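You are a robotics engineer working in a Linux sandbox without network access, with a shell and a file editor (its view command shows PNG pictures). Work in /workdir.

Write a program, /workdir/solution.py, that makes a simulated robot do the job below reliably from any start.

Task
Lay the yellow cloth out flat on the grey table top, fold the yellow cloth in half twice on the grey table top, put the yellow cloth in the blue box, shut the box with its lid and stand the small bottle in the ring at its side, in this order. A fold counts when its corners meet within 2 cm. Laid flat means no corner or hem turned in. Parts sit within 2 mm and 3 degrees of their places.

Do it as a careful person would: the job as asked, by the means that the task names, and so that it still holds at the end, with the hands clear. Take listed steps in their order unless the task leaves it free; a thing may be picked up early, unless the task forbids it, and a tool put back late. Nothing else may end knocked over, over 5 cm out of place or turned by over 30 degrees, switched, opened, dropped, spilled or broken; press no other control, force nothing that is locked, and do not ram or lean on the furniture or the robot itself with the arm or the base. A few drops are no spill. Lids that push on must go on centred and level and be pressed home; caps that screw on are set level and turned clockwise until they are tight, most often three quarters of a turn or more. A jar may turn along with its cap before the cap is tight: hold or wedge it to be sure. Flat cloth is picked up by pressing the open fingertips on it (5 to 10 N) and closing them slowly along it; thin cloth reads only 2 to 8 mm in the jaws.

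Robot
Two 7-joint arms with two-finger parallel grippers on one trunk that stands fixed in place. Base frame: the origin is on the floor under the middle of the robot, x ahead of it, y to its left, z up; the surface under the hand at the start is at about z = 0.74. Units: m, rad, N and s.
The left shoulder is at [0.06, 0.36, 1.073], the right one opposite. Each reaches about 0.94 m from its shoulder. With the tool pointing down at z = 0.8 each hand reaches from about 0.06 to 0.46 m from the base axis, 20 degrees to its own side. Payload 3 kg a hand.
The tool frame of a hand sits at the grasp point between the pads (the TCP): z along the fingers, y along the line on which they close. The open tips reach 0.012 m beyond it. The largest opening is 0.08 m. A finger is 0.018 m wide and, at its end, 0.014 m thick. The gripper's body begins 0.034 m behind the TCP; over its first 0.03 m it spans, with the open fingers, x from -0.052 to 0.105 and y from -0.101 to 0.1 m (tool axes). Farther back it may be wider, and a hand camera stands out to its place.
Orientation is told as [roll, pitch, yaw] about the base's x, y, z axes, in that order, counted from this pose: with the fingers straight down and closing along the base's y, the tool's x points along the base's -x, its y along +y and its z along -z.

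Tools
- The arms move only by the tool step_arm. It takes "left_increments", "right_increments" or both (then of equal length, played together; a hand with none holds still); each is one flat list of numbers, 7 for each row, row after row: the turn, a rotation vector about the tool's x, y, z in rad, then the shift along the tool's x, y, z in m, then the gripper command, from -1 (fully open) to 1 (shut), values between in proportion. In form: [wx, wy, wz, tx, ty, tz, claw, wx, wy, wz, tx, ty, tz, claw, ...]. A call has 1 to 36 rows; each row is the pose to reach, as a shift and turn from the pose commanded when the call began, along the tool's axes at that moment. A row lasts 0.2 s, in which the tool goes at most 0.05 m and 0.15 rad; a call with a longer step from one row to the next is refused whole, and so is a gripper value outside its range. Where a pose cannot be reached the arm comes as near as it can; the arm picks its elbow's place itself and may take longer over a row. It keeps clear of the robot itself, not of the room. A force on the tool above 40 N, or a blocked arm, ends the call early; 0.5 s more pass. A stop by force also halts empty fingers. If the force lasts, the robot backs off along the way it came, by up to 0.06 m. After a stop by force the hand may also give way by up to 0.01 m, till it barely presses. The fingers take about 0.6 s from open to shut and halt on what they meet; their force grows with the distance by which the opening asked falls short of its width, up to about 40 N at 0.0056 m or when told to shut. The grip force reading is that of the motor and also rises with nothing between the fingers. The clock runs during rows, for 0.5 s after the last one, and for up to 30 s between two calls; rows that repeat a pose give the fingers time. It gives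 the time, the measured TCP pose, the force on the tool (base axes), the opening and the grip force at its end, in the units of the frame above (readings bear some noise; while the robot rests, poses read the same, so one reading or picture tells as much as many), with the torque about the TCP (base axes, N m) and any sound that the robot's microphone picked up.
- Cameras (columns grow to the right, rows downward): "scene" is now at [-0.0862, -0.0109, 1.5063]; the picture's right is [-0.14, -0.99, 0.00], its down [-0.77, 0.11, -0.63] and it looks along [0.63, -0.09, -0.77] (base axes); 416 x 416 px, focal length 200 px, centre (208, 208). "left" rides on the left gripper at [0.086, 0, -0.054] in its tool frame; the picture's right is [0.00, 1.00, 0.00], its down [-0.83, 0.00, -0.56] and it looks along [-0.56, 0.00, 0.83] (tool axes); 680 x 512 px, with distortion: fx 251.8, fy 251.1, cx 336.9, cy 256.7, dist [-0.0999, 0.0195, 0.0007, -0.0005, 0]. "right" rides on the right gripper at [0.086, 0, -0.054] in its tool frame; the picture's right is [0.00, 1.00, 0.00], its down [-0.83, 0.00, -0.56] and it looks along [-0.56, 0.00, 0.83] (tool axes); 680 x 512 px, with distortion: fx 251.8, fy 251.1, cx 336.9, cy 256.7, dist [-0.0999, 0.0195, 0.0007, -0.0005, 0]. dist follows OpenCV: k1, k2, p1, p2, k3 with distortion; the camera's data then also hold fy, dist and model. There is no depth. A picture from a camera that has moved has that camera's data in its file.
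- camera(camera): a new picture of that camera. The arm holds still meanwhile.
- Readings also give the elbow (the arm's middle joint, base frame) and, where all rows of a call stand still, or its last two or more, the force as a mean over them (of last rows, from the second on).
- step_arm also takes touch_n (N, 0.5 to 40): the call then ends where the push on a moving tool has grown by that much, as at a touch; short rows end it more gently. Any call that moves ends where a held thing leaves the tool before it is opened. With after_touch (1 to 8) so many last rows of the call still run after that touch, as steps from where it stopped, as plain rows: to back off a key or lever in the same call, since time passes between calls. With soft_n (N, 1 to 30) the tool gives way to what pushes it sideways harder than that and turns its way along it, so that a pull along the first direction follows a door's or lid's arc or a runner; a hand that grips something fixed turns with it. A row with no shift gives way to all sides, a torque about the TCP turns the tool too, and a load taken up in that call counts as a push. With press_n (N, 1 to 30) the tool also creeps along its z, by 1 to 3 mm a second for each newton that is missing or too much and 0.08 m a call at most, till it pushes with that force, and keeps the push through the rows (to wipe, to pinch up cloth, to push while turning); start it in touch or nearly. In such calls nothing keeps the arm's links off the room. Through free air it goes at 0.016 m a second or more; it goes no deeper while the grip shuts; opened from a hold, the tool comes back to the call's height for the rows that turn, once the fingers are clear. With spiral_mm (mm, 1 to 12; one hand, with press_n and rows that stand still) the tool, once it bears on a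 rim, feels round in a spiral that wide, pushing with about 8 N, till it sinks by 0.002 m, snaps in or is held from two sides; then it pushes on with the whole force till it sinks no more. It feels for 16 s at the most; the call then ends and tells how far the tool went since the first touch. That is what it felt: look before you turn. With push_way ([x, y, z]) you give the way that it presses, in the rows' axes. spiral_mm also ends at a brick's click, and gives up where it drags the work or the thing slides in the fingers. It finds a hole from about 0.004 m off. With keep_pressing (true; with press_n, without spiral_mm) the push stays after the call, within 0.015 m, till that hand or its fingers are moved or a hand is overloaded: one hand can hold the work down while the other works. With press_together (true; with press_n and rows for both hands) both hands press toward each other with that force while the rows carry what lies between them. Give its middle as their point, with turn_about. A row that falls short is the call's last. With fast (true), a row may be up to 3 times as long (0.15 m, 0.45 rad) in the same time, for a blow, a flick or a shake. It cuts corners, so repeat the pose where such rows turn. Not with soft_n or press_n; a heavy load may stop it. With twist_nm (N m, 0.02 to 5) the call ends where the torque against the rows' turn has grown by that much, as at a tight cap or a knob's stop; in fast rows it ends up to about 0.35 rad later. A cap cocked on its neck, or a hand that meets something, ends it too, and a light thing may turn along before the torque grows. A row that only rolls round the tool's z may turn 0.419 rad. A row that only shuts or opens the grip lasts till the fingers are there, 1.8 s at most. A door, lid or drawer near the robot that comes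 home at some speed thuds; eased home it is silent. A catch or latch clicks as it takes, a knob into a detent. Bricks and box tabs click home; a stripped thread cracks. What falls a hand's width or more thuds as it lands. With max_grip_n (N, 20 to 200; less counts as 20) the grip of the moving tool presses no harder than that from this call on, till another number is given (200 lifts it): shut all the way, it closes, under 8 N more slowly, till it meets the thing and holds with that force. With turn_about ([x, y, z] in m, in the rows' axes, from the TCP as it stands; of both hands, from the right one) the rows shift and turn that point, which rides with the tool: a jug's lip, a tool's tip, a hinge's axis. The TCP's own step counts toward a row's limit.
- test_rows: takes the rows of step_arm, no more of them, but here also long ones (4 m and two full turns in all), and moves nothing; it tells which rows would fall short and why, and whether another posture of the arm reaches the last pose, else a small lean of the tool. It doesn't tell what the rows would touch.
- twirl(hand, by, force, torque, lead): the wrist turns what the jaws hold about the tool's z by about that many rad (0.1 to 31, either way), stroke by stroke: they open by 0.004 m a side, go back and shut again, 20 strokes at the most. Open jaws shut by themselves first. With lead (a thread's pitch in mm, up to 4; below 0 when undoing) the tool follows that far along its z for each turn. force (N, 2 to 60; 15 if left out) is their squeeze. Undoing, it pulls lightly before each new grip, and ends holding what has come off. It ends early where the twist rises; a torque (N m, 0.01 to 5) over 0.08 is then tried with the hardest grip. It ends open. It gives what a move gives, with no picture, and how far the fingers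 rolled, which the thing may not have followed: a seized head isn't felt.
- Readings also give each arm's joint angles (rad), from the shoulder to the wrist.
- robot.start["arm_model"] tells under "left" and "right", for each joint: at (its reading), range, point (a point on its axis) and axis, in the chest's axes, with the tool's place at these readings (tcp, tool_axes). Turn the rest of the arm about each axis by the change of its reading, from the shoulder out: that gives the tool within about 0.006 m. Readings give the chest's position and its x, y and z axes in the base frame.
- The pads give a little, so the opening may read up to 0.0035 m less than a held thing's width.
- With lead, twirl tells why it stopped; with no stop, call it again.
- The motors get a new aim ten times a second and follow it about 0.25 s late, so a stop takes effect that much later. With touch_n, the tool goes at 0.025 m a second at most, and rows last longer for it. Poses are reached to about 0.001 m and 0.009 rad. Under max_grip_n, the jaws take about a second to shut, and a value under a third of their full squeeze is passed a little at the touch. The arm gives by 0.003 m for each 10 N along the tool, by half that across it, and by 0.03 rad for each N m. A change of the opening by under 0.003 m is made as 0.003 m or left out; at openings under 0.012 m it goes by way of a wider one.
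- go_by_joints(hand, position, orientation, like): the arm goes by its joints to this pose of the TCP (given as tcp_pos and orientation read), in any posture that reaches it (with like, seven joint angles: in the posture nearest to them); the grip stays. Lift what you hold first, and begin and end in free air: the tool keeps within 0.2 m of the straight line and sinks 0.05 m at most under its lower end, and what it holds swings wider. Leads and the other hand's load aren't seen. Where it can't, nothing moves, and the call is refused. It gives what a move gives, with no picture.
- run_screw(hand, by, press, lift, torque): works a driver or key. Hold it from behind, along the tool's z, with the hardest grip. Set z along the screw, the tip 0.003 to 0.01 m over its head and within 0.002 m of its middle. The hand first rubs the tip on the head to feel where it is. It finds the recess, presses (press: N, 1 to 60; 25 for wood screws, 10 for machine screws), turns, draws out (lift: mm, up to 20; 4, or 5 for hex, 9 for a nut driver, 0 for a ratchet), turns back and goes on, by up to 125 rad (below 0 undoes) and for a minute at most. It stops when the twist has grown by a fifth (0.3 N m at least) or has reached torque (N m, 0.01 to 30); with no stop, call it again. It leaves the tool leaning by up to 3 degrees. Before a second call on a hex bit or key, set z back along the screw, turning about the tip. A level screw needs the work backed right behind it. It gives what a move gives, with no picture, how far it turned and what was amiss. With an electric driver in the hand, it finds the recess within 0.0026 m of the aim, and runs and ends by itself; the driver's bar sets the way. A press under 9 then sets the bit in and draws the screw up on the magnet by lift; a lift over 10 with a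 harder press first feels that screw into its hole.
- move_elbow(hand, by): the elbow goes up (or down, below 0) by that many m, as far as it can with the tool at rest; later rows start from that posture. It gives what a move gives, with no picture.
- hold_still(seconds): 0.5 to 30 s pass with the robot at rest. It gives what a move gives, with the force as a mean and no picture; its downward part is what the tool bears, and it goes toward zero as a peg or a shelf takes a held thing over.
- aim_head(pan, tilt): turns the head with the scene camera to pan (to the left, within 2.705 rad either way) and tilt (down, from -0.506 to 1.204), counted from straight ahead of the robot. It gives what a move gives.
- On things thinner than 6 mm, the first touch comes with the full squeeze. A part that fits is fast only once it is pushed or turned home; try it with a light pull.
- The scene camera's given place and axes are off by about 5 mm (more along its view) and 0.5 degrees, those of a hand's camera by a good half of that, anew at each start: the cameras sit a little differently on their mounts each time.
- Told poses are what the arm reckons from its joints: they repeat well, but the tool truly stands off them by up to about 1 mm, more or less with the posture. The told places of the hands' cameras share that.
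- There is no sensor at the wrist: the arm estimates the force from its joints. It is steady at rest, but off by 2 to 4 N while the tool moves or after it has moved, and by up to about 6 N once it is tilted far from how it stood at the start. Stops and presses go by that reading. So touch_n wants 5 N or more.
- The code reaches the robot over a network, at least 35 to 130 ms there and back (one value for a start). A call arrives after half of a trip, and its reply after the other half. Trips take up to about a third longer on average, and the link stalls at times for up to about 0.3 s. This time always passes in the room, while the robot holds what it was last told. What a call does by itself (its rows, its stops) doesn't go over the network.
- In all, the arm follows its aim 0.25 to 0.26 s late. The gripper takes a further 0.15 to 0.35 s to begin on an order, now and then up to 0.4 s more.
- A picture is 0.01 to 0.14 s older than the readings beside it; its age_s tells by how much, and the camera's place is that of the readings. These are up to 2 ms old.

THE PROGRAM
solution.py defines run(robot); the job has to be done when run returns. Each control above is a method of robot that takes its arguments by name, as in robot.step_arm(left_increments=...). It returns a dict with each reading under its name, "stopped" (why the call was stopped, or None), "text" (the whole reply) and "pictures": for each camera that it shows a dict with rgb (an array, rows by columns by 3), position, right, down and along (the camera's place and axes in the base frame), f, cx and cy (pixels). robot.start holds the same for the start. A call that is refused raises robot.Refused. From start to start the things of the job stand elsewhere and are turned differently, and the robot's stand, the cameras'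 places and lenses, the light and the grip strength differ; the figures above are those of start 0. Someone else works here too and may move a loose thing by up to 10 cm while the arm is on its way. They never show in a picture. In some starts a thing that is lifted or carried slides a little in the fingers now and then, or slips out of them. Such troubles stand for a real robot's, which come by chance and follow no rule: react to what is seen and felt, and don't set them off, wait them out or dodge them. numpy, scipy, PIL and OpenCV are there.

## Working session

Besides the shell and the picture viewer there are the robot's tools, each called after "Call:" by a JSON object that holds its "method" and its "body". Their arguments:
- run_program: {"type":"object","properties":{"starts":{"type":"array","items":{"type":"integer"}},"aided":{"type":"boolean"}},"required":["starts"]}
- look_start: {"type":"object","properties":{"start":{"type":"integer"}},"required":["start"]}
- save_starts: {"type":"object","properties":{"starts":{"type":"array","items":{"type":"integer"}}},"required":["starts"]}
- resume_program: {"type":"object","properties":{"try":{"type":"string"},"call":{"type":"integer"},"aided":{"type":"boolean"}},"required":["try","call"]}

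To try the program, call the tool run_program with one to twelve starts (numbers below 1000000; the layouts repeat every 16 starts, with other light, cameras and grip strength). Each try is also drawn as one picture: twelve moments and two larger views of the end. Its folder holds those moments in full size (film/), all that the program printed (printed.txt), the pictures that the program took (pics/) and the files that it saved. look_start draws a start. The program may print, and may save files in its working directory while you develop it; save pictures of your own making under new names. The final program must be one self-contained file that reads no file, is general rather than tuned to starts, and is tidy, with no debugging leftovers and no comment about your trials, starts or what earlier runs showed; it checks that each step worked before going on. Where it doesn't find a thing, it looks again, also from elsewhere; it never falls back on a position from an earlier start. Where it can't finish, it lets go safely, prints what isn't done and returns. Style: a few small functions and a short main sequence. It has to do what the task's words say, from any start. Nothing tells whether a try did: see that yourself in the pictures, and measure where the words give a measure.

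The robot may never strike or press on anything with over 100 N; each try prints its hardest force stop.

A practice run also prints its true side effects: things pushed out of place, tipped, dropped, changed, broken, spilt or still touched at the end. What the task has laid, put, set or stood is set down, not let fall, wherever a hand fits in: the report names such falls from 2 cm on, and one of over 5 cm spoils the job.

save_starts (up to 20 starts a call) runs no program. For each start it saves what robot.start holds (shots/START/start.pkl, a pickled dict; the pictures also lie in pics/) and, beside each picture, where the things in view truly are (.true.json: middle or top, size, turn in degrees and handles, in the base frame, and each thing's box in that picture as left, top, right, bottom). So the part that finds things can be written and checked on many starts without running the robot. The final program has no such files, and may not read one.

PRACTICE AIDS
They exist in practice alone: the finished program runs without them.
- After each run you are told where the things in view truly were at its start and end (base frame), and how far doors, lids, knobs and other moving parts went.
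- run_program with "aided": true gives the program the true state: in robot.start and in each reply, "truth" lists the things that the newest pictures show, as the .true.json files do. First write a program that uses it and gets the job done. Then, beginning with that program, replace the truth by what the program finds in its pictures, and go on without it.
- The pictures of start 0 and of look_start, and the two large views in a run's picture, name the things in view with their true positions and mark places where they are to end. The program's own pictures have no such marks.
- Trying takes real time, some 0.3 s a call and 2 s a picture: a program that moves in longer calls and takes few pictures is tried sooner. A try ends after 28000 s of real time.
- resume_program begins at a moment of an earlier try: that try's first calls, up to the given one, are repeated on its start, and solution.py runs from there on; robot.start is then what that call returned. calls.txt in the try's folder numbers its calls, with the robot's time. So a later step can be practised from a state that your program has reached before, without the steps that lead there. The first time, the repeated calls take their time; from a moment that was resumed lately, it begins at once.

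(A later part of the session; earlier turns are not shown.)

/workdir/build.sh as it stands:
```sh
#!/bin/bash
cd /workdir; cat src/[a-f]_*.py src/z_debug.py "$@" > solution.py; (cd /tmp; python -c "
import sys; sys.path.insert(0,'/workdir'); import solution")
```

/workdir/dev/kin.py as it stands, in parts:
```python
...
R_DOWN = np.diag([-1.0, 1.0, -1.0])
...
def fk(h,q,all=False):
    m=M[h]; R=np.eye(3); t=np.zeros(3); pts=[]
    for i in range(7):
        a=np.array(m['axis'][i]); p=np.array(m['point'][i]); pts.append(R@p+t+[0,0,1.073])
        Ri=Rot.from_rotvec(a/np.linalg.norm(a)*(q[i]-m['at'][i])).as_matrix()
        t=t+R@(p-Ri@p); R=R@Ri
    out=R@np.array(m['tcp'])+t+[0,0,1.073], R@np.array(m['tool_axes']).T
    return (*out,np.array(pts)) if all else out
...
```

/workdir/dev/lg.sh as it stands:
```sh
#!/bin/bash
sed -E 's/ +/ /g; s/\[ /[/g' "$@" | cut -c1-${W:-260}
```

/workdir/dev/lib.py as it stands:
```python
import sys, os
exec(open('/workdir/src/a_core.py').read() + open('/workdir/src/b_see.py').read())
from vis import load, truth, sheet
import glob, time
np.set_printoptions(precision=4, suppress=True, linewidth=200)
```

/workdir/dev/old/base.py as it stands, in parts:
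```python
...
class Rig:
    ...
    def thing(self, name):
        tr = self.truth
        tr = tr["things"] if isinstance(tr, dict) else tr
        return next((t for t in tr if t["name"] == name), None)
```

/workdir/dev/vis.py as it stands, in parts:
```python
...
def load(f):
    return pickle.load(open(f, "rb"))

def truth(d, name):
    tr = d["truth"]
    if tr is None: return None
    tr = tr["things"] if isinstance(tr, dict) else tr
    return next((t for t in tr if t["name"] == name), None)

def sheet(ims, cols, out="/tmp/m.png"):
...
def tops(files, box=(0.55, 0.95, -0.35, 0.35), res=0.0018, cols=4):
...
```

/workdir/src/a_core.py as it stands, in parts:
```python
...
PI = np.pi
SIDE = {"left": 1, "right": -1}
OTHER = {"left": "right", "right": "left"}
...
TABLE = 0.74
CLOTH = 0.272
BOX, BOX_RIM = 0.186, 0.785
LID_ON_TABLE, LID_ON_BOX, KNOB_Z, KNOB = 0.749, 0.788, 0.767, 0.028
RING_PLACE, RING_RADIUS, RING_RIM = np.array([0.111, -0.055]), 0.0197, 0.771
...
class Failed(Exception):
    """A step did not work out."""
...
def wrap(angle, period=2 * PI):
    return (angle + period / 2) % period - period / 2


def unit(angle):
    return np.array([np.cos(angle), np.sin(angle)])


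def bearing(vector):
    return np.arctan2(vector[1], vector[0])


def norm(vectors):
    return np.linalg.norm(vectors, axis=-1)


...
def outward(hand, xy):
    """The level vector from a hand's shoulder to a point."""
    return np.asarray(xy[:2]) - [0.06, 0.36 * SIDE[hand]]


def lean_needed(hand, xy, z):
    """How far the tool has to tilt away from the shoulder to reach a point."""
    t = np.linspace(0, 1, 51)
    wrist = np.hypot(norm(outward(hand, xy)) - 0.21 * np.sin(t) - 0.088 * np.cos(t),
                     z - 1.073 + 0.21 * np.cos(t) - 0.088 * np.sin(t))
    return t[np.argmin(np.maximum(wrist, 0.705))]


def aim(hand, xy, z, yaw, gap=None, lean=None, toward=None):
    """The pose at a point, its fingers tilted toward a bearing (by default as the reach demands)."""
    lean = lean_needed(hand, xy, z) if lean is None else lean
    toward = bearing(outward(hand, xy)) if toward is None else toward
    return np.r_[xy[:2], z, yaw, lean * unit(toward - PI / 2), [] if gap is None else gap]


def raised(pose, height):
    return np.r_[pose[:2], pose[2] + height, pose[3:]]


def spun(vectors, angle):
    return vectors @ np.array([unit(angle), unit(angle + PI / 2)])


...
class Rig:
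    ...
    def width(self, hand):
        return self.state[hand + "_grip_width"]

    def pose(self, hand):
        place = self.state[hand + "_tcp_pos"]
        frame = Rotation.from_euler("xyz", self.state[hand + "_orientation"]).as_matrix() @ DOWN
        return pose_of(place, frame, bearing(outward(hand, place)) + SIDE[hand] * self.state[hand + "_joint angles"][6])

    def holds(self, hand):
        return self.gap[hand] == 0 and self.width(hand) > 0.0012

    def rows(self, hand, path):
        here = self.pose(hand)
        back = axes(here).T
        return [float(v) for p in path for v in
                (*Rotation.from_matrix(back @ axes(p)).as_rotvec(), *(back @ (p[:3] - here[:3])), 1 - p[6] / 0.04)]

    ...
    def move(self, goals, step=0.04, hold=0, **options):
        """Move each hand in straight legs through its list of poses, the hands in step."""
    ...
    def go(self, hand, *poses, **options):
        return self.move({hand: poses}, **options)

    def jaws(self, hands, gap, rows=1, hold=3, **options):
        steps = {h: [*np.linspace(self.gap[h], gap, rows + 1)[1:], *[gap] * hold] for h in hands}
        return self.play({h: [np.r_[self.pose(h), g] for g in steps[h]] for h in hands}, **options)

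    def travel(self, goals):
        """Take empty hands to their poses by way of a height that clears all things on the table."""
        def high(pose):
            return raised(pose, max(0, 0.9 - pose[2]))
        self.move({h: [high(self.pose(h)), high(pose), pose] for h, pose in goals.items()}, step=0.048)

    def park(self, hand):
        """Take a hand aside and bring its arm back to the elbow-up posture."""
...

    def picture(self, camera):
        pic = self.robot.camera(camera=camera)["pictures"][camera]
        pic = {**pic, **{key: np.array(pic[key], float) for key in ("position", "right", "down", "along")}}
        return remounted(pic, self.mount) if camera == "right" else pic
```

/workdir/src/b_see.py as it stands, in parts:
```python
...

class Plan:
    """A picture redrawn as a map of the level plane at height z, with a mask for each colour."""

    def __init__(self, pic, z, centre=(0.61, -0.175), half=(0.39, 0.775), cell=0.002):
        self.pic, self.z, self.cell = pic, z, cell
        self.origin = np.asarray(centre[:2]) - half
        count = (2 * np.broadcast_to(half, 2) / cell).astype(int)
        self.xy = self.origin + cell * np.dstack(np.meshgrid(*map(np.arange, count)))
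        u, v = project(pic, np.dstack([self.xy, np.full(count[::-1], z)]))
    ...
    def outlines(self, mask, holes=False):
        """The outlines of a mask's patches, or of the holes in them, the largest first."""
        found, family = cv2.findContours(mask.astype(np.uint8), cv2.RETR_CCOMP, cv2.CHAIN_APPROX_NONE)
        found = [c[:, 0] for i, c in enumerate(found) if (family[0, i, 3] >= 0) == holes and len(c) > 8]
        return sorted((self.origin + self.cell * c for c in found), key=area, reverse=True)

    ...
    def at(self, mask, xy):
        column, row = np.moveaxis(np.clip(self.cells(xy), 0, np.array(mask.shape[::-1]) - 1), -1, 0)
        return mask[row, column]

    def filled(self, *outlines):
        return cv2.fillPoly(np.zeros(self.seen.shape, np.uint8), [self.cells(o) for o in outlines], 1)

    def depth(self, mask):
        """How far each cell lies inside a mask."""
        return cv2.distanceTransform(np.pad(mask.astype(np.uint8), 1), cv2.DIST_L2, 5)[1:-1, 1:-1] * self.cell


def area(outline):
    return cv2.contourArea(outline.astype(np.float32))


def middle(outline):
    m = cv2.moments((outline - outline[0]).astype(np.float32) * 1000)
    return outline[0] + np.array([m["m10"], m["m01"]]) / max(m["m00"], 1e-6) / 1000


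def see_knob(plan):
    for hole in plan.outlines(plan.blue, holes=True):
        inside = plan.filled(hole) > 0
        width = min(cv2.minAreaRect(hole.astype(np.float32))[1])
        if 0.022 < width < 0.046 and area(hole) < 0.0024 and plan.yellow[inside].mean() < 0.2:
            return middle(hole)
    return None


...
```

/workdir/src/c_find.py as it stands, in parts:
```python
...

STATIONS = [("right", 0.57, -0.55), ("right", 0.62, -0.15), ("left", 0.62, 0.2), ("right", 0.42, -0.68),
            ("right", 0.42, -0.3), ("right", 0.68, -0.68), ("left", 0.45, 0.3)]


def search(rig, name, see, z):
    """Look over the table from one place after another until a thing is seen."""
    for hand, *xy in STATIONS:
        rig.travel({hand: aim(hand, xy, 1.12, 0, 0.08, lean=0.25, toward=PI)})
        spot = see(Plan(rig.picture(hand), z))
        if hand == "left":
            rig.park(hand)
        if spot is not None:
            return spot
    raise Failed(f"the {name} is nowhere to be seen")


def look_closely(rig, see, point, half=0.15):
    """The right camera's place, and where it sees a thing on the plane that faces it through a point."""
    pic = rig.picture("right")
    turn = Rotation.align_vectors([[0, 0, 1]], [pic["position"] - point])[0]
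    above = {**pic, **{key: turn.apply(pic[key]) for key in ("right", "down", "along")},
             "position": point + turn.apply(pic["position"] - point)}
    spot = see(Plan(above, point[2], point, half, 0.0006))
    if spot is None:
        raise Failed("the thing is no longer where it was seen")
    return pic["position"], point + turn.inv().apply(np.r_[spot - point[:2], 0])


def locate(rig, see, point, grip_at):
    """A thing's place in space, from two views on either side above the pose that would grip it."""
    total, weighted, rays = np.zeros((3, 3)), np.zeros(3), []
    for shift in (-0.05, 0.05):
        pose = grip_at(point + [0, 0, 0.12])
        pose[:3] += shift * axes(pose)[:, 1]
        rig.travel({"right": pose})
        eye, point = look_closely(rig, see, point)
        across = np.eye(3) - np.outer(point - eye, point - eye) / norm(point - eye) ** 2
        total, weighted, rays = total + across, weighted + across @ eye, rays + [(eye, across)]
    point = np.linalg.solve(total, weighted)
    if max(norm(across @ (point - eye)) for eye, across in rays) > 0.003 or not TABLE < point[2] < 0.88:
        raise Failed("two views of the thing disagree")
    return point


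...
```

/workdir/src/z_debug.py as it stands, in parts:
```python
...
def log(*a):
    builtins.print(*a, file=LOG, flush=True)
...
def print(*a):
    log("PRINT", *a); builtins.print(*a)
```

```bash
cd /workdir && cat > dev/e10.py <<'EOF'
def run(robot):
    g = Rig(robot)
    log(g.state["right_elbow"], g.state["right_joint angles"], g.state["text"][-600:])
    r = robot.test_rows(right_increments=g.rows("right", [np.r_[raised(g.pose("right"), 0.1), 0.06]])); log(r["text"][:600])
    g.park("right"); log(g.state["right_elbow"], g.state["right_joint angles"], g.state["stopped"])
EOF
./build.sh dev/e10.py; cd dev; python - <<'EOF'
from kin import *
# planar posture: q6 against reach, height and lean
def q6(r,z,lean):
    R=Rot.from_euler('y',-lean).as_matrix()@R_DOWN
    p=np.array([0.06+r,-0.36,z])
    def f(x):
        pp,RR=fk('right',[0,x[0],0,x[1],0,x[2],0]); return np.r_[(pp-p)*10,Rot.from_matrix(RR@R.T).as_rotvec()]
    s=least_squares(f,[0.3,2.2,0.7],bounds=([-1.7,0.6,-0.57],[1.7,3.03,3.1])); return s.x[2] if s.cost<1e-3 else np.nan
np.set_printoptions(precision=2,suppress=True,linewidth=200)
rs=np.arange(0.25,0.95,0.05); print('        ',rs)
for z in (0.756,0.81,0.9,1.05):
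  for lean in (-0.4,-0.2,0,0.3,0.6):
    print(z,'%4.1f'%lean,np.array([q6(r,z,lean) for r in rs]))
EOF
```

```text
         [0.25 0.3  0.35 0.4  0.45 0.5  0.55 0.6  0.65 0.7  0.75 0.8  0.85 0.9 ]
0.756 -0.4 [0.44 0.52 0.61 0.7  0.78 0.88 0.98 1.1  1.24 1.45  nan  nan  nan  nan]
0.756 -0.2 [0.14 0.23 0.32 0.41 0.5  0.59 0.68 0.79 0.9  1.05 1.29  nan  nan  nan]
0.756  0.0 [  nan -0.1   0.    0.1   0.19  0.28  0.38  0.48  0.58  0.71  0.86  1.13   nan   nan]
0.756  0.3 [  nan   nan -0.53 -0.41 -0.3  -0.2  -0.1   0.    0.11  0.22  0.35  0.51  0.79   nan]
0.756  0.6 [  nan   nan   nan   nan   nan   nan -0.57 -0.46 -0.35 -0.24 -0.12  0.02  0.21   nan]
0.81 -0.4 [0.63 0.69 0.75 0.82 0.89 0.97 1.07 1.17 1.3  1.5   nan  nan  nan  nan]
0.81 -0.2 [0.4  0.42 0.48 0.54 0.61 0.69 0.77 0.87 0.98 1.11 1.32  nan  nan  nan]
0.81  0.0 [ nan 0.12 0.18 0.25 0.32 0.39 0.48 0.56 0.66 0.78 0.92 1.17  nan  nan]
0.81  0.3 [  nan   nan -0.34 -0.25 -0.16 -0.08  0.01  0.1   0.19  0.29  0.41  0.55  0.79   nan]
0.81  0.6 [  nan   nan   nan   nan   nan -0.57 -0.48 -0.38 -0.28 -0.17 -0.06  0.07  0.23   nan]
0.9 -0.4 [0.99 0.99 1.01 1.04 1.09 1.16 1.23 1.32 1.44 1.63  nan  nan  nan  nan]
0.9 -0.2 [0.82 0.77 0.77 0.8  0.84 0.89 0.95 1.03 1.13 1.25 1.45  nan  nan  nan]
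0.9  0.0 [ nan 0.54 0.52 0.53 0.56 0.61 0.67 0.74 0.82 0.92 1.05 1.28  nan  nan]
0.9  0.3 [ nan  nan  nan 0.08 0.11 0.16 0.21 0.28 0.35 0.44 0.54 0.67 0.87  nan]
0.9  0.6 [  nan   nan   nan -0.46 -0.41 -0.34 -0.27 -0.2  -0.12 -0.03  0.07  0.18  0.32  0.56]
1.05 -0.4 [1.51 1.46 1.44 1.44 1.46 1.5  1.55 1.64 1.76 1.94  nan  nan  nan  nan]
1.05 -0.2 [1.37 1.29 1.24 1.23 1.23 1.25 1.29 1.35 1.44 1.57  nan  nan  nan  nan]
1.05  0.0 [1.23 1.11 1.04 1.   0.99 1.   1.02 1.07 1.13 1.22 1.36  nan  nan  nan]
1.05  0.3 [ nan 0.84 0.71 0.64 0.6  0.59 0.6  0.63 0.68 0.74 0.83 0.95 1.2   nan]
1.05  0.6 [ nan  nan  nan 0.22 0.16 0.14 0.15 0.17 0.21 0.27 0.34 0.43 0.56 0.83]
```

Call:
{"method": "resume_program", "body": {"try": "011_start8", "call": 53}}

```text
start 8: the program ran to its end; ended at 96 s after 3 calls; force stops 0; side effects: none; picture: runs/013_start8/film.png
truly, at the start (base frame, m): yellow cloth middle [0.511, -0.365, 0.758], its own corners [[0.486, -0.365, 0.743], [0.488, -0.493, 0.746], [0.536, -0.462, 0.763], [0.599, -0.304, 0.743]], 37% lying open; grey table top top [0.647, -0.153, 0.74], turned 90.0 degrees; cloth box top [0.462, -0.658, 0.744], turned 132.0 degrees; blue box middle [0.45, -0.644, 0.762], turned 132.0 degrees; blue lid middle [0.833, -0.705, 0.757], turned -79.0 degrees; small bottle middle [0.651, -0.712, 0.787], turned -26.0 degrees; folded orange t-shirt middle [0.499, -0.115, 0.771], turned -89.0 degrees; folded orange t-shirt middle [0.502, -0.11, 0.75], turned -91.0 degrees; orange t-shirt middle [0.524, 0.284, 0.766], its own corners (two of the hem, then the upper outer ends) [[0.542, 0.277, 0.741], [0.508, 0.335, 0.741], [0.486, 0.371, 0.745], [0.59, 0.211, 0.741]], the middle of its top edge [0.524, 0.399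, 0.741], 24% lying open
truly, at the end (base frame, m): yellow cloth middle [0.511, -0.365, 0.758], its own corners [[0.486, -0.365, 0.743], [0.488, -0.493, 0.746], [0.536, -0.462, 0.763], [0.599, -0.304, 0.743]], 37% lying open; grey table top top [0.647, -0.153, 0.74], turned 90.0 degrees; cloth box top [0.462, -0.655, 0.744], turned 131.0 degrees; blue box middle [0.45, -0.641, 0.762], turned 131.0 degrees; blue lid middle [0.463, -0.654, 0.796], turned 131.0 degrees; small bottle middle [0.429, -0.535, 0.791], turned -26.0 degrees; orange t-shirt middle [0.524, 0.284, 0.766], its own corners (two of the hem, then the upper outer ends) [[0.542, 0.277, 0.741], [0.508, 0.335, 0.741], [0.486, 0.371, 0.745], [0.59, 0.211, 0.741]], the middle of its top edge [0.524, 0.399, 0.741], 24% lying open; folded orange t-shirt middle [0.499, -0.115, 0.771], turned -89.0 degrees; folded orange t-shirt middle [0.502, -0.11, 0.75], turned -91.0 degrees
```

```bash
cd /workdir && cat runs/013_start8/log.txt | W=700 dev/lg.sh
```

```text
[0.0109, -0.4269, 1.3891] [0.202, -0.382, -0.749, 2.827, -0.77, 0.639, 1.686] 558, 1.399]
right_tcp_pos: [0.3819, -0.5374, 0.9236]
right_orientation: [0.005, -0.201, -1.572]
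right_contact_force: [-0.7, 0.3, 1.5]
right_ft_torque: [0.13, -0.01, -0.16]
right_grip_width: 0.0598
right_grip_force: 0.1
right_joint angles: [0.202, -0.382, -0.749, 2.827, -0.77, 0.639, 1.686]
right_elbow: [0.0109, -0.4269, 1.3891]
right joints allow a turn about the tool's z of: [0.524, -5.585]
the right forearm leant on something, up to 6 N
chest position: [0.0002, 0.0001, 1.0731]
chest axes: [[1.0, -0.0001, -0.0001], [0.0001, 1.0, -0.0002], [0.0001, 0.0002, 1.0]]
head pan, tilt: [-0.003, 0.864]
every row is in reach
t=92.5 park R [0.385 -0.533 0.928 -1.524 -0.195 -0.006] F=[-1.5, -0.7, 0.7] w=0.0628 gf=0 E=[0.01 -0.42 1.39] q=[0.1 -0.4 -0.7 2.8 -0.7 0.6 1.6] STOP stopped in row 2 (right hand): the arm was blocked (forearm on something outside); the com
[0.037, -0.355, 1.399] [-0.12, -0.326, 0.028, 2.396, 0.01, 1.07, -0.099] None
```

```bash
cd /workdir/dev && cat old/e3.py && python -c "
from vis import *
tops(sorted(glob.glob('../runs/004_start14/s*.pkl'))+['../runs/005_start0/s029_right_flat.pkl','../runs/005_start5/s029_right_flat.pkl','../runs/005_start14/'+sorted(__import__('os').listdir('../runs/005_start14'))[-2]],box=(0.4,0.95,-0.4,0.3),res=0.0018,cols=4)"
```

```text
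def run(robot):
    g = Rig(robot)
    g.claw["right"] = 1
    P = 0.594
    g.move({"right": [([0.55, -0.3, 1.2], ori(0, 0, 0))], "left": [([0.5, 0.3, 1.05], ori(0, 0, 0))]})
    for yaw in (0, 0.8, 1.57, 2.36, 3.14, -0.8, -1.57):
        R = ori(0, 0, yaw)
        g.move({"right": [([0.6, -0.15, 1.17], R), ([0.68, 0.04, 1.15], R)], "left": [([0.5, 0.4, 1.1], ori(0, 0, 0)), (None, None)]}, hold=3); g.say("up")
        g.move({"right": [([0.70, -0.02, 1.06], R), ([0.70, -0.28, 0.80], R), ([0.70, -0.33, 0.77], R)]}, step=0.025); g.say("laid")
        g.go("left", [0.70, 0.02, 1.0], ori(0, 0.2, -1.2)); g.say()
        g.shot("left", "lay%.1f" % yaw)
        g.move({"right": [([0.70, -0.2, 1.0], R), ([0.65, -0.15, 1.17], R)], "left": [([0.5, 0.4, 1.1], ori(0, 0, 0)), (None, None)]}); g.say("up")
```

View /tmp/m.png

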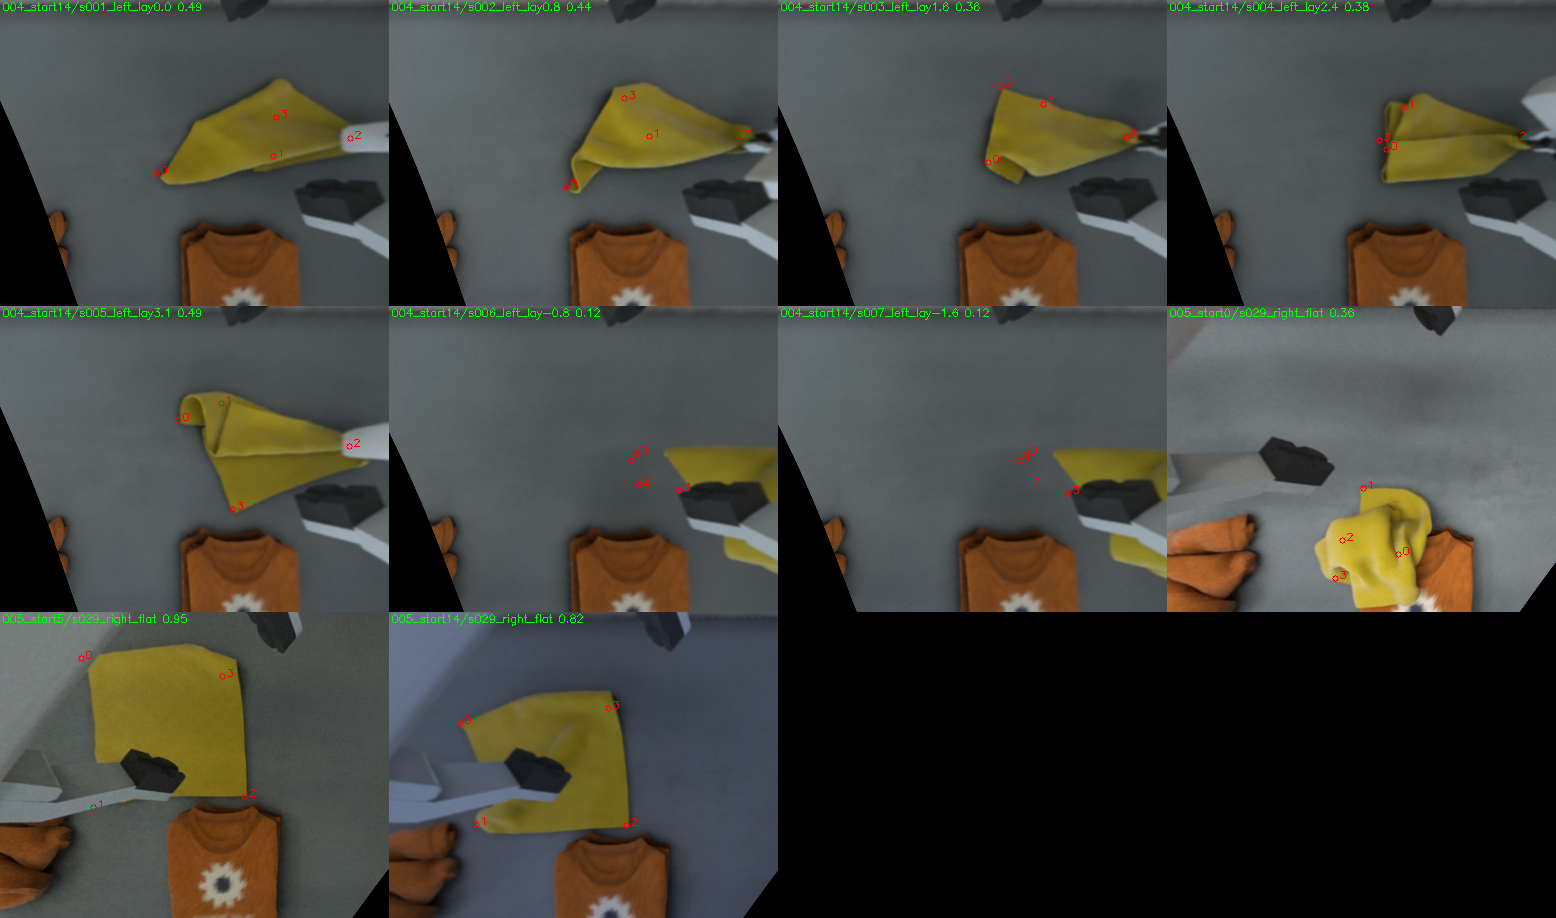

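```bash
cd /workdir && python - <<'EOF'
p='src/a_core.py'; s=open(p).read()
old=s[s.index('def lean_needed'):s.index('def aim')]
new='''def lean_needed(hand, xy, z):
    """How far the tool has to tilt away from the shoulder to reach a point, or toward it to keep the elbow in front."""
    t = np.arange(-15, 51) / 50
    out = norm(outward(hand, xy)) - 0.21 * np.sin(t) - 0.088 * np.cos(t)
    up = z - 1.073 + 0.21 * np.cos(t) - 0.088 * np.sin(t)
    return t[np.argmin(np.maximum(np.hypot(out, up), 0.705) - np.minimum(out, 0.36) + abs(t) / 1000)]


'''
s=s.replace(old,new)
old=s[s.index('    def travel'):s.index('    def picture')]
new='''    def untwist(self, hand):
        """Bring the elbow back above the line from the shoulder to the hand, the tool staying where it is."""
        pose, like = self.pose(hand), np.array(self.state[hand + "_joint angles"])
        if abs(like[2]) > 0.35:
            like[[0, 2, 4]] = -SIDE[hand] * bearing(outward(hand, pose)), 0, 0
            like[6] = SIDE[hand] * (pose[3] - bearing(outward(hand, pose)))
            self.state.update(self.robot.go_by_joints(hand=hand, position=pose[:3].tolist(), like=like.tolist(),
                                                      orientation=self.state[hand + "_orientation"]))

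    def travel(self, goals):
        """Take empty hands to their poses by way of a height that clears all things on the table."""
        def high(pose):
            return raised(pose, max(0, 0.9 - pose[2]))
        if any(self.pose(h)[2] < 0.89 for h in goals):
            self.move({h: [high(self.pose(h))] for h in goals})
        for hand in goals:
            self.untwist(hand)
        self.move({h: [high(pose), pose] for h, pose in goals.items()}, step=0.048)

    def park(self, *hands):
        self.travel({h: aim(h, [0.55, 0.42 * SIDE[h]], 1.05, 0, 0.08) for h in hands})

'''
s=s.replace(old,new)
s=s.replace("CLOTH = 0.272\n","CLOTH, LAYER = 0.272, 0.0044\nROOM = 0.375\n")
open(p,'w').write(s)

p='src/b_see.py'; s=open(p).read()
s=s.replace('''class Plan:''','''def swung(pic, point, normal):
    """A picture whose camera is swung about a point so that a plane's normal is up, and the way back into space."""
    turn = Rotation.align_vectors([[0, 0, 1]], [normal])[0]
    pic = {**pic, **{key: turn.apply(pic[key]) for key in ("right", "down", "along")},
           "position": point + turn.apply(pic["position"] - point)}
    return pic, lambda xy: point + (xy - point[:2]) @ turn.as_matrix()[:2]


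class Plan:''')
s=s.replace('''def see_knob(plan):''','''def see_cloth(plan):
    patches = plan.outlines(plan.yellow)
    return middle(patches[0]) if patches and area(patches[0]) > 0.003 else None


def see_laundry(plan):
    """The farthest point of the orange laundry."""
    patches = [patch for patch in plan.outlines(plan.orange) if area(patch) > 0.01]
    return max(np.vstack(patches), key=lambda xy: xy[0]) if patches else None


def see_knob(plan):''')
open(p,'w').write(s)

p='src/c_find.py'; s=open(p).read()
old=s[s.index('    turn = Rotation.align_vectors'):s.index('def locate')]
new='''    facing, into_space = swung(pic, point, pic["position"] - point)
    spot = see(Plan(facing, point[2], point, half, 0.0006))
    if spot is None:
        raise Failed("the thing is no longer where it was seen")
    return pic["position"], into_space(spot)


'''
s=s.replace(old,new)
s=s.replace('("right", 0.42, -0.68),\n            ("right", 0.42, -0.3)','("right", 0.45, -0.68),\n            ("right", 0.48, -0.3)')
open(p,'w').write(s)
EOF
cd dev && cat > t2.py <<'EOF'
from lib import *
import pickle
for k in range(16):
    d = pickle.load(open(f'../shots/{k}/start.pkl','rb'))
    import json
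    tr = json.load(open(glob.glob(f'../shots/{k}/pics/*scene.true.json')[0])); tr = tr['things'] if isinstance(tr, dict) else tr
    T = {t['name']: t for t in tr}
    tab = T['grey table top']; c = tab.get('centre', tab.get('top'))
    pic = d['pictures']['left']; pic = {**pic, **{key: np.array(pic[key], float) for key in ("position", "right", "down", "along")}}
    plan = Plan(pic, 0.783)
    ps = [p for p in plan.outlines(plan.orange) if area(p) > 0.004]
    b = T.get('cloth box')
    ring = None
    if b:
        bc = b.get('centre', b.get('top')); ring = bc[:2] + spun(RING_PLACE, np.radians(b['yaw']))
    print(k, c[:2], [(round(p[:,0].max() - c[0] - 0.345, 3), middle(p).round(2), round(area(p),3)) for p in ps], b and round(norm(outward('right', bc)),2), ring, b and round(norm(outward('right', ring)),2))
EOF
python t2.py | sed 's/np.float64//g; s/array//g'
```

```text
0 [0.597, -0.203] [((-0.4), ([ 0.44, -0.16]), 0.033), ((-0.384), ([0.47, 0.21]), 0.026)] 0.44 [ 0.2782 -0.7414] 0.44
1 [0.597, -0.153] [((-0.404), ([ 0.43, -0.11]), 0.034), ((-0.386), ([0.47, 0.27]), 0.029)] 0.44 [ 0.3194 -0.7739] 0.49
2 [0.647, -0.153] [((-0.406), ([ 0.48, -0.11]), 0.032), ((-0.392), ([0.51, 0.25]), 0.029)] 0.44 [ 0.3719 -0.7259] 0.48
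3 [0.647, -0.153] [((-0.404), ([ 0.48, -0.11]), 0.034), ((-0.388), ([0.51, 0.26]), 0.029)] 0.5 [ 0.5079 -0.5877] 0.5
4 [0.597, -0.153] [((-0.396), ([ 0.45, -0.11]), 0.03), ((-0.382), ([0.47, 0.27]), 0.028)] 0.39 [ 0.336  -0.7056] 0.44
5 [0.647, -0.153] [((-0.398), ([ 0.49, -0.11]), 0.034), ((-0.382), ([0.52, 0.26]), 0.028)] 0.46 [ 0.3414 -0.7749] 0.5
6 [0.647, -0.153] [((-0.4), ([ 0.48, -0.11]), 0.035), ((-0.388), ([0.51, 0.26]), 0.028)] 0.48 [ 0.3641 -0.785 ] 0.52
7 [0.597, -0.203] [((-0.4), ([ 0.43, -0.16]), 0.035), ((-0.384), ([0.47, 0.22]), 0.029)] 0.46 [ 0.3199 -0.8144] 0.52
8 [0.647, -0.153] [((-0.396), ([ 0.48, -0.11]), 0.036), ((-0.382), ([0.52, 0.27]), 0.03)] 0.5 [ 0.4286 -0.5387] 0.41
9 [0.597, -0.153] [((-0.404), ([ 0.43, -0.12]), 0.034), ((-0.39), ([0.46, 0.26]), 0.029)] 0.47 [ 0.3409 -0.8049] 0.53
10 [0.647, -0.153] [((-0.4), ([ 0.49, -0.11]), 0.033), ((-0.386), ([0.52, 0.25]), 0.028)] 0.51 [ 0.3419 -0.8385] 0.56
11 [0.597, -0.153] [((-0.398), ([ 0.44, -0.11]), 0.033), ((-0.384), ([0.47, 0.24]), 0.024)] 0.44 [ 0.318 -0.781] 0.49
12 [0.647, -0.153] [((-0.402), ([ 0.48, -0.11]), 0.035), ((-0.39), ([0.51, 0.26]), 0.031)] 0.55 [ 0.4309 -0.8219] 0.59
13 [0.597, -0.153] [((-0.4), ([ 0.43, -0.11]), 0.035), ((-0.388), ([0.46, 0.27]), 0.031)] 0.5 [ 0.3639 -0.8159] 0.55
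14 [0.597, -0.153] [((-0.398), ([ 0.44, -0.12]), 0.033), ((-0.384), ([0.47, 0.24]), 0.024)] 0.44 [ 0.3631 -0.731 ] 0.48
15 [0.647, -0.153] [((-0.402), ([ 0.48, -0.11]), 0.034), ((-0.388), ([0.51, 0.26]), 0.029)] 0.55 [ 0.3141 -0.7219] 0.44
```

```bash
cd /workdir/dev && cat > t3.py <<'EOF'
from lib import *
import pickle, json
ims=[]
for k in range(16):
    d = pickle.load(open(f'../shots/{k}/start.pkl','rb'))
    tr = json.load(open(glob.glob(f'../shots/{k}/pics/*scene.true.json')[0])); tr = tr['things'] if isinstance(tr, dict) else tr
    tab = {t['name']: t for t in tr}['grey table top']; c = tab.get('centre', tab.get('top'))
    pic = d['pictures']['left']; pic = {**pic, **{key: np.array(pic[key], float) for key in ("position", "right", "down", "along")}}
    plan = Plan(pic, TABLE, (0.96, -0.05), (0.14, 0.12))
    g = np.log(plan.rgb.astype(float).mean(2) + 5)
    prof = np.median(g, 0)
    dip = prof[10:] + prof[:-10] - 2 * prof[5:-5]
    i = dip.argmax(); rest = dip[abs(np.arange(len(dip)) - i) > 8].max()
    print(k, round(plan.xy[0, i + 5, 0] - c[0] - 0.345, 3), round(dip[i], 2), round(rest, 2))
    ims.append(cv2.resize(plan.rgb, None, fx=1.4, fy=1.4))
sheet(ims, 8)
EOF
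python t3.py | tr '\n' ';'
```

```text
0 0.004 0.18 0.02;1 0.01 0.1 0.02;2 -0.016 0.12 0.02;3 0.004 0.14 0.01;4 0.002 0.1 0.03;5 0.006 0.12 0.02;6 -0.008 0.18 0.01;7 0.008 0.11 0.03;8 0.02 0.14 0.01;9 -0.002 0.1 0.04;10 0.006 0.08 0.04;11 0.004 0.08 0.04;12 0.0 0.12 0.01;13 -0.002 0.25 0.01;14 -0.002 0.15 0.01;15 0.0 0.12 0.01;
```

View /tmp/m.png

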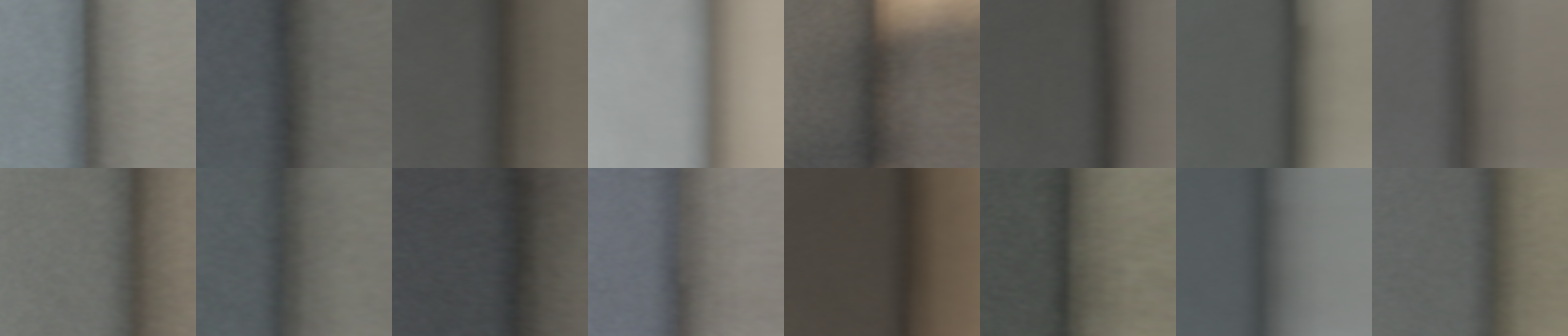

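```bash
cd /workdir && python - <<'EOF'
p='src/c_find.py'; s=open(p).read()
s=s.replace('''def search(rig, name, see, z):
    """Look over the table from one place after another until a thing is seen."""
    for hand, *xy in STATIONS:''','''def search(rig, name, see, z, stations=STATIONS):
    """Look over the table from one place after another until a thing is seen."""
    for hand, *xy in stations:''')
s=s.replace('''STATIONS = [("right", 0.57, -0.55), ("right", 0.62, -0.15), ("left", 0.62, 0.2), ("right", 0.45, -0.68),
            ("right", 0.48, -0.3), ("right", 0.68, -0.68), ("left", 0.45, 0.3)]''','''STATIONS = [("right", 0.57, -0.55), ("right", 0.62, -0.15), ("right", 0.45, -0.68), ("right", 0.68, -0.68),
            ("right", 0.48, -0.3), ("left", 0.5, 0.3), ("left", 0.62, 0.08)]''')
open(p,'w').write(s)
EOF
cat > src/d_cloth.py <<'EOF'


# ---------------------------------------------------------------- the cloth

class Cloth:
    """The cloth's outline as seen from above."""

    def __init__(self, plan):
        self.plan, self.outline = plan, plan.outlines(plan.yellow)[0]
        self.depth = plan.depth(plan.filled(self.outline))
        self.room = plan.depth(~cv2.morphologyEx((plan.blue | plan.orange).astype(np.uint8), cv2.MORPH_OPEN, np.ones((7, 7))).astype(bool))
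        hull = cv2.convexHull(self.outline.astype(np.float32))
        self.tips = cv2.approxPolyDP(hull, 0.006, True)[:, 0].astype(float)
        self.frame = cv2.boxPoints(cv2.minAreaRect(hull)).astype(float)
        self.centre = self.frame.mean(0)

    def corner(self, way):
        return self.outline[np.argmax(self.outline @ way)]

    def sides(self):
        """The two sides of the enclosing rectangle as vectors: the one ahead and the one to the left."""
        sides = self.frame - np.roll(self.frame, 1, 0)
        return sides[sides[:, 0].argmax()] if abs(sides[0, 0]) / norm(sides[0]) > 2 else \
            [max(sides, key=lambda side: side[axis] / norm(side)) for axis in (0, 1)]

    def measures(self, ahead, across, under, over, blunt):
        """Whether it is a rectangle of these sides, give or take, whose corners are all there."""
        excess = norm(self.sides()) - [ahead, across]
        gaps = norm(self.outline[:, None] - self.frame).min(0)
        log("measures", norm(self.sides()), gaps, round(area(self.outline), 4), self.sides()[0], self.centre)
        return excess.min() > -under and excess.max() < over and gaps.max() < blunt and area(self.outline) > 0.93 * ahead * across

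    def point(self, tip):
        """The angle that the cloth fills at a tip, and the way the tip points."""
        around = norm(self.plan.xy - tip) < 0.04
        inside = self.plan.xy[around & (self.depth > 0)]
        return 2 * PI * len(inside) / around.sum(), bearing(tip - inside.mean(0))

    def spot(self, tip, closing):
        """The place nearest to a tip at which both fingertips stand on the cloth."""
        xy = self.plan.xy[self.depth > 0.012]
        xy = xy[np.min([self.plan.at(self.depth, xy + s * GAP / 2 * unit(closing)) for s in (-1, 1)], 0) > 0.006]
        if not len(xy):
            raise Failed("the cloth offers no place to pinch")
        return xy[norm(xy - tip).argmin()]


def view_cloth(rig, xy, z=TABLE + 0.004):
    """Look down on the cloth, starting where it is expected."""
    for _ in range(4):
        hand = "left" if xy[1] > 0.3 else "right"
        out = outward(hand, xy - [0.06, 0])
        rig.travel({hand: aim(hand, xy - [0.06, 0] + out * (np.clip(norm(out), 0.47, 0.76) / norm(out) - 1), 1.05, 0, 0.08, lean=0)})
        plan = Plan(rig.picture(hand), z, xy, 0.34, 0.001)
        if hand == "left":
            rig.park(hand)
        seen = see_cloth(plan)
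        if seen is not None and norm(seen - xy) < 0.1:
            return Cloth(plan)
        xy = search(rig, "cloth", see_cloth, z) if seen is None else seen
    raise Failed("the cloth cannot be seen well")


def pinch(rig, poses, gap=GAP, layers=1):
    """Press the open fingertips on the cloth and close them along it. Returns how many layers each hand holds."""
    rig.travel({h: np.r_[p[:2], 0.82, p[3:6], gap] for h, p in poses.items()})
    rig.move({h: [np.r_[p[:2], 0.765 + 0.004 * layers, p[3:6]]] for h, p in poses.items()}, step=0.005, touch_n=10)
    rig.jaws(poses, gap, hold=5, press_n=8)
    rig.jaws(poses, 0, rows=3, hold=1, press_n=8)
    rig.move({h: [raised(rig.pose(h), 0.015)] for h in poses}, step=0.015)
    if not all(map(rig.holds, poses)):
        raise Failed("the pinch caught no cloth")
    return max(round(rig.width(h) / LAYER) for h in poses)


def unpinch(rig, hands, gap=0.045):
    rig.jaws(hands, gap, hold=2)
    rig.move({h: [raised(rig.pose(h), 0.06)] for h in hands}, step=0.03)


def hanging_length(rig, camera, top):
    """How much cloth hangs below the fingertips."""
    pic = rig.picture(camera)
    facing, into_space = swung(pic, top, (pic["position"] - top) * [1, 1, 0])
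    plan = Plan(facing, top[2], top, 0.42, 0.003)
    plan.yellow &= norm((into_space(plan.xy) - top)[..., :2]) < 0.22
    if see_cloth(plan) is None:
        raise Failed("no cloth hangs from the fingers")
    return np.clip(top[2] - 0.015 - into_space(plan.outlines(plan.yellow)[0])[:, 2].min(), 0.1, 0.36)


def drape(length):
    """How far on and how high the held end goes while hanging cloth is laid down without sliding."""
    laid = length * np.array([0.05, 0.15, 0.3, 0.48, 0.65, 0.83, 1])
    bend = 0.45 * laid
    height = np.hypot(bend, length - laid) - bend
    return np.c_[np.r_[0, laid + bend * np.arccosh(1 + height / bend)], TABLE + 0.02 + np.r_[length - 0.005, height]]


def best_tip(cloth, dice):
    """The hand and pose that pinch the tip most like a free corner, with a little chance in the choice."""
    def merit(tip):
        room = cloth.plan.at(cloth.room, tip)
        return -abs(cloth.point(tip)[0] - 1.3) + dice.normal(0, 0.15) - 40 * max(0, 0.04 - room) - 10 * max(0, lean(tip))
    def lean(xy):
        return lean_needed(hand, xy, TABLE + 0.016)
    hand = "left" if cloth.centre[1] > 0.1 else "right"
    tip = max(cloth.tips, key=merit)
    way = cloth.point(tip)[1]
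    upright, ahead = -0.25 < lean(tip) <= 0, bearing(outward(hand, tip))
    yaw = ahead + wrap(way - PI / 2 - ahead, PI) if upright else ahead
    xy = cloth.spot(tip, yaw + PI / 2)
    return hand, aim(hand, xy, TABLE + 0.016, yaw, lean=0 if upright else lean(xy)), way


def drag_out(rig, cloth, near, dice):
    """Hang the cloth from one tip and draw it out across the free part of the table."""
    hand, pose, way = best_tip(cloth, dice)
    other, side, x = OTHER[hand], SIDE[hand], near + 0.115
    rig.travel({other: aim(other, [0.62, -0.38 * side], 1.0, side * PI / 2, 0.08, lean=0.95, toward=side * PI / 2)})
    layers = pinch(rig, {hand: pose}, layers=2)
    yaw = 0 if side * np.sin(way - pose[3]) < 0 else -side * PI
    rig.go(hand, aim(hand, pose, 0.95, pose[3]), aim(hand, pose + [0.05, 0, 0, 0, 0, 0], 1.15, pose[3]),
           aim(hand, [x, 0.3 * side], 1.22, yaw), hold=3)
    length = hanging_length(rig, other, rig.pose(hand)[:3])
    log("DRAG", hand, layers, round(length, 3), pose, way)
    path = drape(length) - [length, 0]
    path = np.vstack([path[0] + [-0.09, 0.025], path[:-1] - [0.04, 0], [0, 0.775]])
    rig.go(hand, *(aim(hand, [x, -side * (0.1 + on)], z, yaw) for on, z in path), step=0.025)
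    unpinch(rig, [hand])
    rig.park(other)
    return np.array([x, -side * (0.1 - length / 2)])


def best_edge(cloth, near, dice):
    """The two pinch poses at the ends of the stretch most like a whole side, and how like one it is."""
    found = []
    for left in cloth.tips:
        for right in cloth.tips:
            along = bearing(left - right)
            if abs(along - PI / 2) > 0.9 or not 0.2 < norm(left - right) < 0.33:
                continue
            poses = {h: aim(h, cloth.spot(tip, along + PI / 2), TABLE, along - PI * (h == "left"), lean=0)
                     for h, tip in (("left", left), ("right", right))}
            if norm(poses["left"][:2] - poses["right"][:2]) < 0.17 or any(
                    norm(outward(h, p)) > 0.785 or not near - 0.01 < p[0] < near + 0.215 for h, p in poses.items()):
                continue
            share = np.mean((cloth.plan.xy[cloth.depth > 0] - right) @ unit(along + PI / 2) > 0)
            flaw = abs(norm(left - right) - CLOTH) / 0.03 + min(share, 1 - share) / 0.06
            flaw += sum(max(0, abs(cloth.point(tip)[0] - PI / 2) - 0.15) for tip in (left, right)) / 0.6
            found.append((flaw + dice.uniform(0, 0.3), poses))
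            log("  edge", left, right, round(flaw, 2), round(share, 2), [round(cloth.point(t)[0], 2) for t in (left, right)])
    return min(found, key=lambda pair: pair[0], default=(np.inf, None))


def spread(rig, poses, near, whole_side):
    """Hang the cloth from both hands and lay it down: toward the robot if they hold a whole side, else away from it."""
    layers = pinch(rig, poses)
    span = norm(poses["left"][:2] - poses["right"][:2])

    def carry(*places, **options):
        return rig.move({h: [aim(h, [x, SIDE[h] * span / 2], z, -SIDE[h] * PI / 2, None, *lean, toward=0)
                             for x, z, *lean in places] for h in SIDE}, **options)
    carry((near + 0.08, 0.87), (near + 0.08, 1.1), step=0.03)
    span += 0.05
    taut = carry((near + 0.08, 1.1), step=0.004, touch_n=6)
    span = norm(rig.pose("left") - rig.pose("right") * 1) if 0 else norm((rig.pose("left") - rig.pose("right"))[:2]) - 0.006
    carry((near + 0.08, 1.1), hold=2)
    length = hanging_length(rig, "scene", np.array([near + 0.08, 0, 1.1]))
    log("SPREAD", whole_side, layers, taut, round(norm(poses["left"][:2] - poses["right"][:2]), 3), round(span, 3), round(length, 3))
    if whole_side and layers == 1:
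        far = near + ROOM - 0.087
        path = drape(0.232)
        carry((far + 0.015, path[0, 1] + 0.03, 0.8), hold=3)
        carry(*((far - on, z, max(0, 0.75 - 5.5 * on)) for on, z in path), step=0.025)
    else:
        path = drape(length)
        carry((near + 0.01, path[0, 1] + 0.02), hold=2)
        carry(*((near + min(0.045 + on, 0.24), max(z, 0.78)) for on, z in path), step=0.025)
    unpinch(rig, SIDE)
    rig.park("left")
    return np.array([near + 0.15, 0])


def unfold(rig, cloth, near, dice):
    """One move toward a flat cloth. Returns where the cloth is to be expected."""
    flaw, poses = best_edge(cloth, near, dice)
    if flaw > 4.5:
        return drag_out(rig, cloth, near, dice)
    return spread(rig, poses, near, flaw < 1 and area(cloth.outline) > 0.6 * CLOTH ** 2)
EOF
python - <<'EOF'
p='/workdir/src/a_core.py'; s=open(p).read()
s=s.replace("ROOM = 0.375\n","ROOM, GAP = 0.375, 0.035\n"); open(p,'w').write(s)
p='/workdir/src/d_cloth.py'; s=open(p).read()
s=s.replace('''        return sides[sides[:, 0].argmax()] if abs(sides[0, 0]) / norm(sides[0]) > 2 else \\
            [max(sides, key=lambda side: side[axis] / norm(side)) for axis in (0, 1)]''','''        return np.array([max(sides, key=lambda side: side[axis] / norm(side)) for axis in (0, 1)])''')
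s=s.replace('norm(rig.pose("left") - rig.pose("right") * 1) if 0 else ','')
open(p,'w').write(s)
EOF
cat > dev/e11.py <<'EOF'
OFFSET = []
def run(robot):
    g = Rig(robot)
    g.state.update(robot.aim_head(pan=0, tilt=0.75))
    g.park(*SIDE)
    near = search(g, "laundry", see_laundry, 0.775, STATIONS[::-1])[0] + 0.008
    log("near", near, g.thing("grey table top"))
    xy = search(g, "cloth", see_cloth, TABLE)
    dice = np.random.default_rng(0)
    for k in range(5):
        try:
            cloth = view_cloth(g, xy)
            if cloth.measures(CLOTH, CLOTH, 0.01, 0.012, 0.009):
                print("flat after", k); break
            if k == 4: break
            xy = unfold(g, cloth, near, dice)
        except Failed as why:
            print(why)
            hands = [h for h in SIDE if g.gap[h] == 0]
            if hands:
                g.move({h: [aim(h, [near + 0.13, SIDE[h] * 0.11], z, -SIDE[h] * PI / 2) for z in (max(g.pose(h)[2], 0.9), 0.8)] for h in hands})
                unpinch(g, hands)
            g.park(*SIDE)
EOF
cat > dev/lib.py <<'EOF'
import sys, os
log = print
exec("".join(open('/workdir/src/' + f).read() for f in ('a_core.py', 'b_see.py', 'c_find.py', 'd_cloth.py')))
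from vis import load, truth, sheet
import glob, time
np.set_printoptions(precision=3, suppress=True, linewidth=200)
EOF
./build.sh dev/e11.py && cd dev && cat > t4.py <<'EOF'
from lib import *
import pickle, json
ims=[]
dice=np.random.default_rng(0)
for f in sorted(glob.glob('../runs/01[01]_start*/s001*.pkl'))[:10]+sorted(glob.glob('../runs/004_start14/s00[135]*.pkl'))+['../runs/005_start5/s029_right_flat.pkl']:
    d=load(f); t=truth(d,'yellow cloth'); pic={**d['pic'], **{key: np.array(d['pic'][key], float) for key in ("position", "right", "down", "along")}}
    t0=time.time()
    c=Cloth(Plan(pic,0.744,np.array(t['centre'][:2]),0.34,0.001))
    hand,pose,way=best_tip(c,dice); fl,poses=best_edge(c,0.567,dice)
    print(f[-40:],hand,pose,round(way,2),round(fl,2),round(time.time()-t0,2), norm(np.array(t['own_corners'])[:,:2]-pose[:2]).min().round(3))
EOF
python t4.py
```

```text
10_start1/s001_right_shut_box-search.pkl right [ 0.547 -0.448  0.756  0.364 -0.    -0.   ] -1.21 inf 0.18 0.025
0_start10/s001_right_shut_box-search.pkl right [ 0.653 -0.436  0.756  0.556 -0.    -0.   ] -1.01 inf 0.15 0.027
0_start11/s001_right_shut_box-search.pkl right [ 0.569 -0.492  0.756  0.544 -0.    -0.   ] -1.03 inf 0.17 0.03
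0_start13/s001_right_shut_box-search.pkl right [ 0.513 -0.289  0.756 -0.48   0.    -0.   ] 1.09 inf 0.16 0.031
10_start2/s001_right_shut_box-search.pkl right [ 0.635 -0.448  0.756  0.9   -0.    -0.   ] -0.67 inf 0.13 0.028
10_start3/s001_right_shut_box-search.pkl right [ 0.6   -0.446  0.756  0.364 -0.    -0.   ] -1.21 inf 0.15 0.026
10_start4/s001_right_shut_box-search.pkl right [ 0.546 -0.451  0.756  0.317 -0.    -0.   ] -1.25 inf 0.15 0.023
10_start8/s001_right_shut_box-search.pkl right [ 0.592 -0.279  0.756 -0.7    0.    -0.   ] 0.87 inf 0.19 0.026
11_start1/s001_right_shut_box-search.pkl right [ 0.547 -0.447  0.756  0.321 -0.    -0.   ] -1.25 inf 0.17 0.026
1_start11/s001_right_shut_box-search.pkl right [ 0.569 -0.492  0.756  0.559 -0.    -0.   ] -1.01 inf 0.17 0.03
  edge [ 0.732 -0.053] [ 0.729 -0.325] 6.11 0.71 [np.float64(2.52), np.float64(1.45)]
  edge [ 0.732 -0.053] [ 0.674 -0.314] 9.64 0.51 [np.float64(2.52), np.float64(1.53)]
  edge [0.63  0.011] [ 0.674 -0.314] 3.11 0.07 [np.float64(1.39), np.float64(1.53)]
  edge [0.622 0.   ] [ 0.674 -0.314] 2.04 0.03 [np.float64(1.71), np.float64(1.53)]
  edge [ 0.625 -0.059] [ 0.729 -0.325] 5.55 0.17 [np.float64(3.03), np.float64(1.45)]
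  edge [ 0.625 -0.059] [ 0.674 -0.314] 2.68 0.01 [np.float64(3.03), np.float64(1.53)]
../runs/004_start14/s001_left_lay0.0.pkl right [ 0.725 -0.298  0.756  0.195  0.    -0.   ] -1.38 2.28 0.43 0.041
  edge [ 0.66  -0.073] [ 0.698 -0.354] 5.77 0.24 [np.float64(2.33), np.float64(1.17)]
  edge [ 0.66  -0.073] [ 0.731 -0.309] 11.37 0.46 [np.float64(2.33), np.float64(2.86)]
  edge [ 0.643 -0.087] [ 0.698 -0.354] 4.17 0.13 [np.float64(2.62), np.float64(1.17)]
  edge [ 0.643 -0.087] [ 0.731 -0.309] 10.49 0.36 [np.float64(2.62), np.float64(2.86)]
  edge [ 0.624 -0.129] [ 0.698 -0.354] 2.13 0.01 [np.float64(1.97), np.float64(1.17)]
  edge [ 0.624 -0.129] [ 0.731 -0.309] 7.95 0.21 [np.float64(1.97), np.float64(2.86)]
../runs/004_start14/s003_left_lay1.6.pkl right [ 0.705 -0.326  0.756 -0.231  0.    -0.   ] -1.8 2.34 0.36 0.003
  edge [ 0.581 -0.122] [ 0.67  -0.356] 2.1 0.0 [np.float64(1.79), np.float64(0.68)]
  edge [ 0.581 -0.122] [ 0.722 -0.3  ] 6.18 0.21 [np.float64(1.79), np.float64(2.4)]
../runs/004_start14/s005_left_lay3.1.pkl right [ 0.604 -0.129  0.756  1.234  0.    -0.   ] 2.8 2.23 0.22 0.023
  edge [0.683 0.124] [ 0.622 -0.145] 1.05 0.04 [np.float64(1.88), np.float64(1.73)]
../runs/005_start5/s029_right_flat.pkl right [ 0.635 -0.034  0.756  0.535  0.    -0.   ] 2.11 1.22 0.24 0.107
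```

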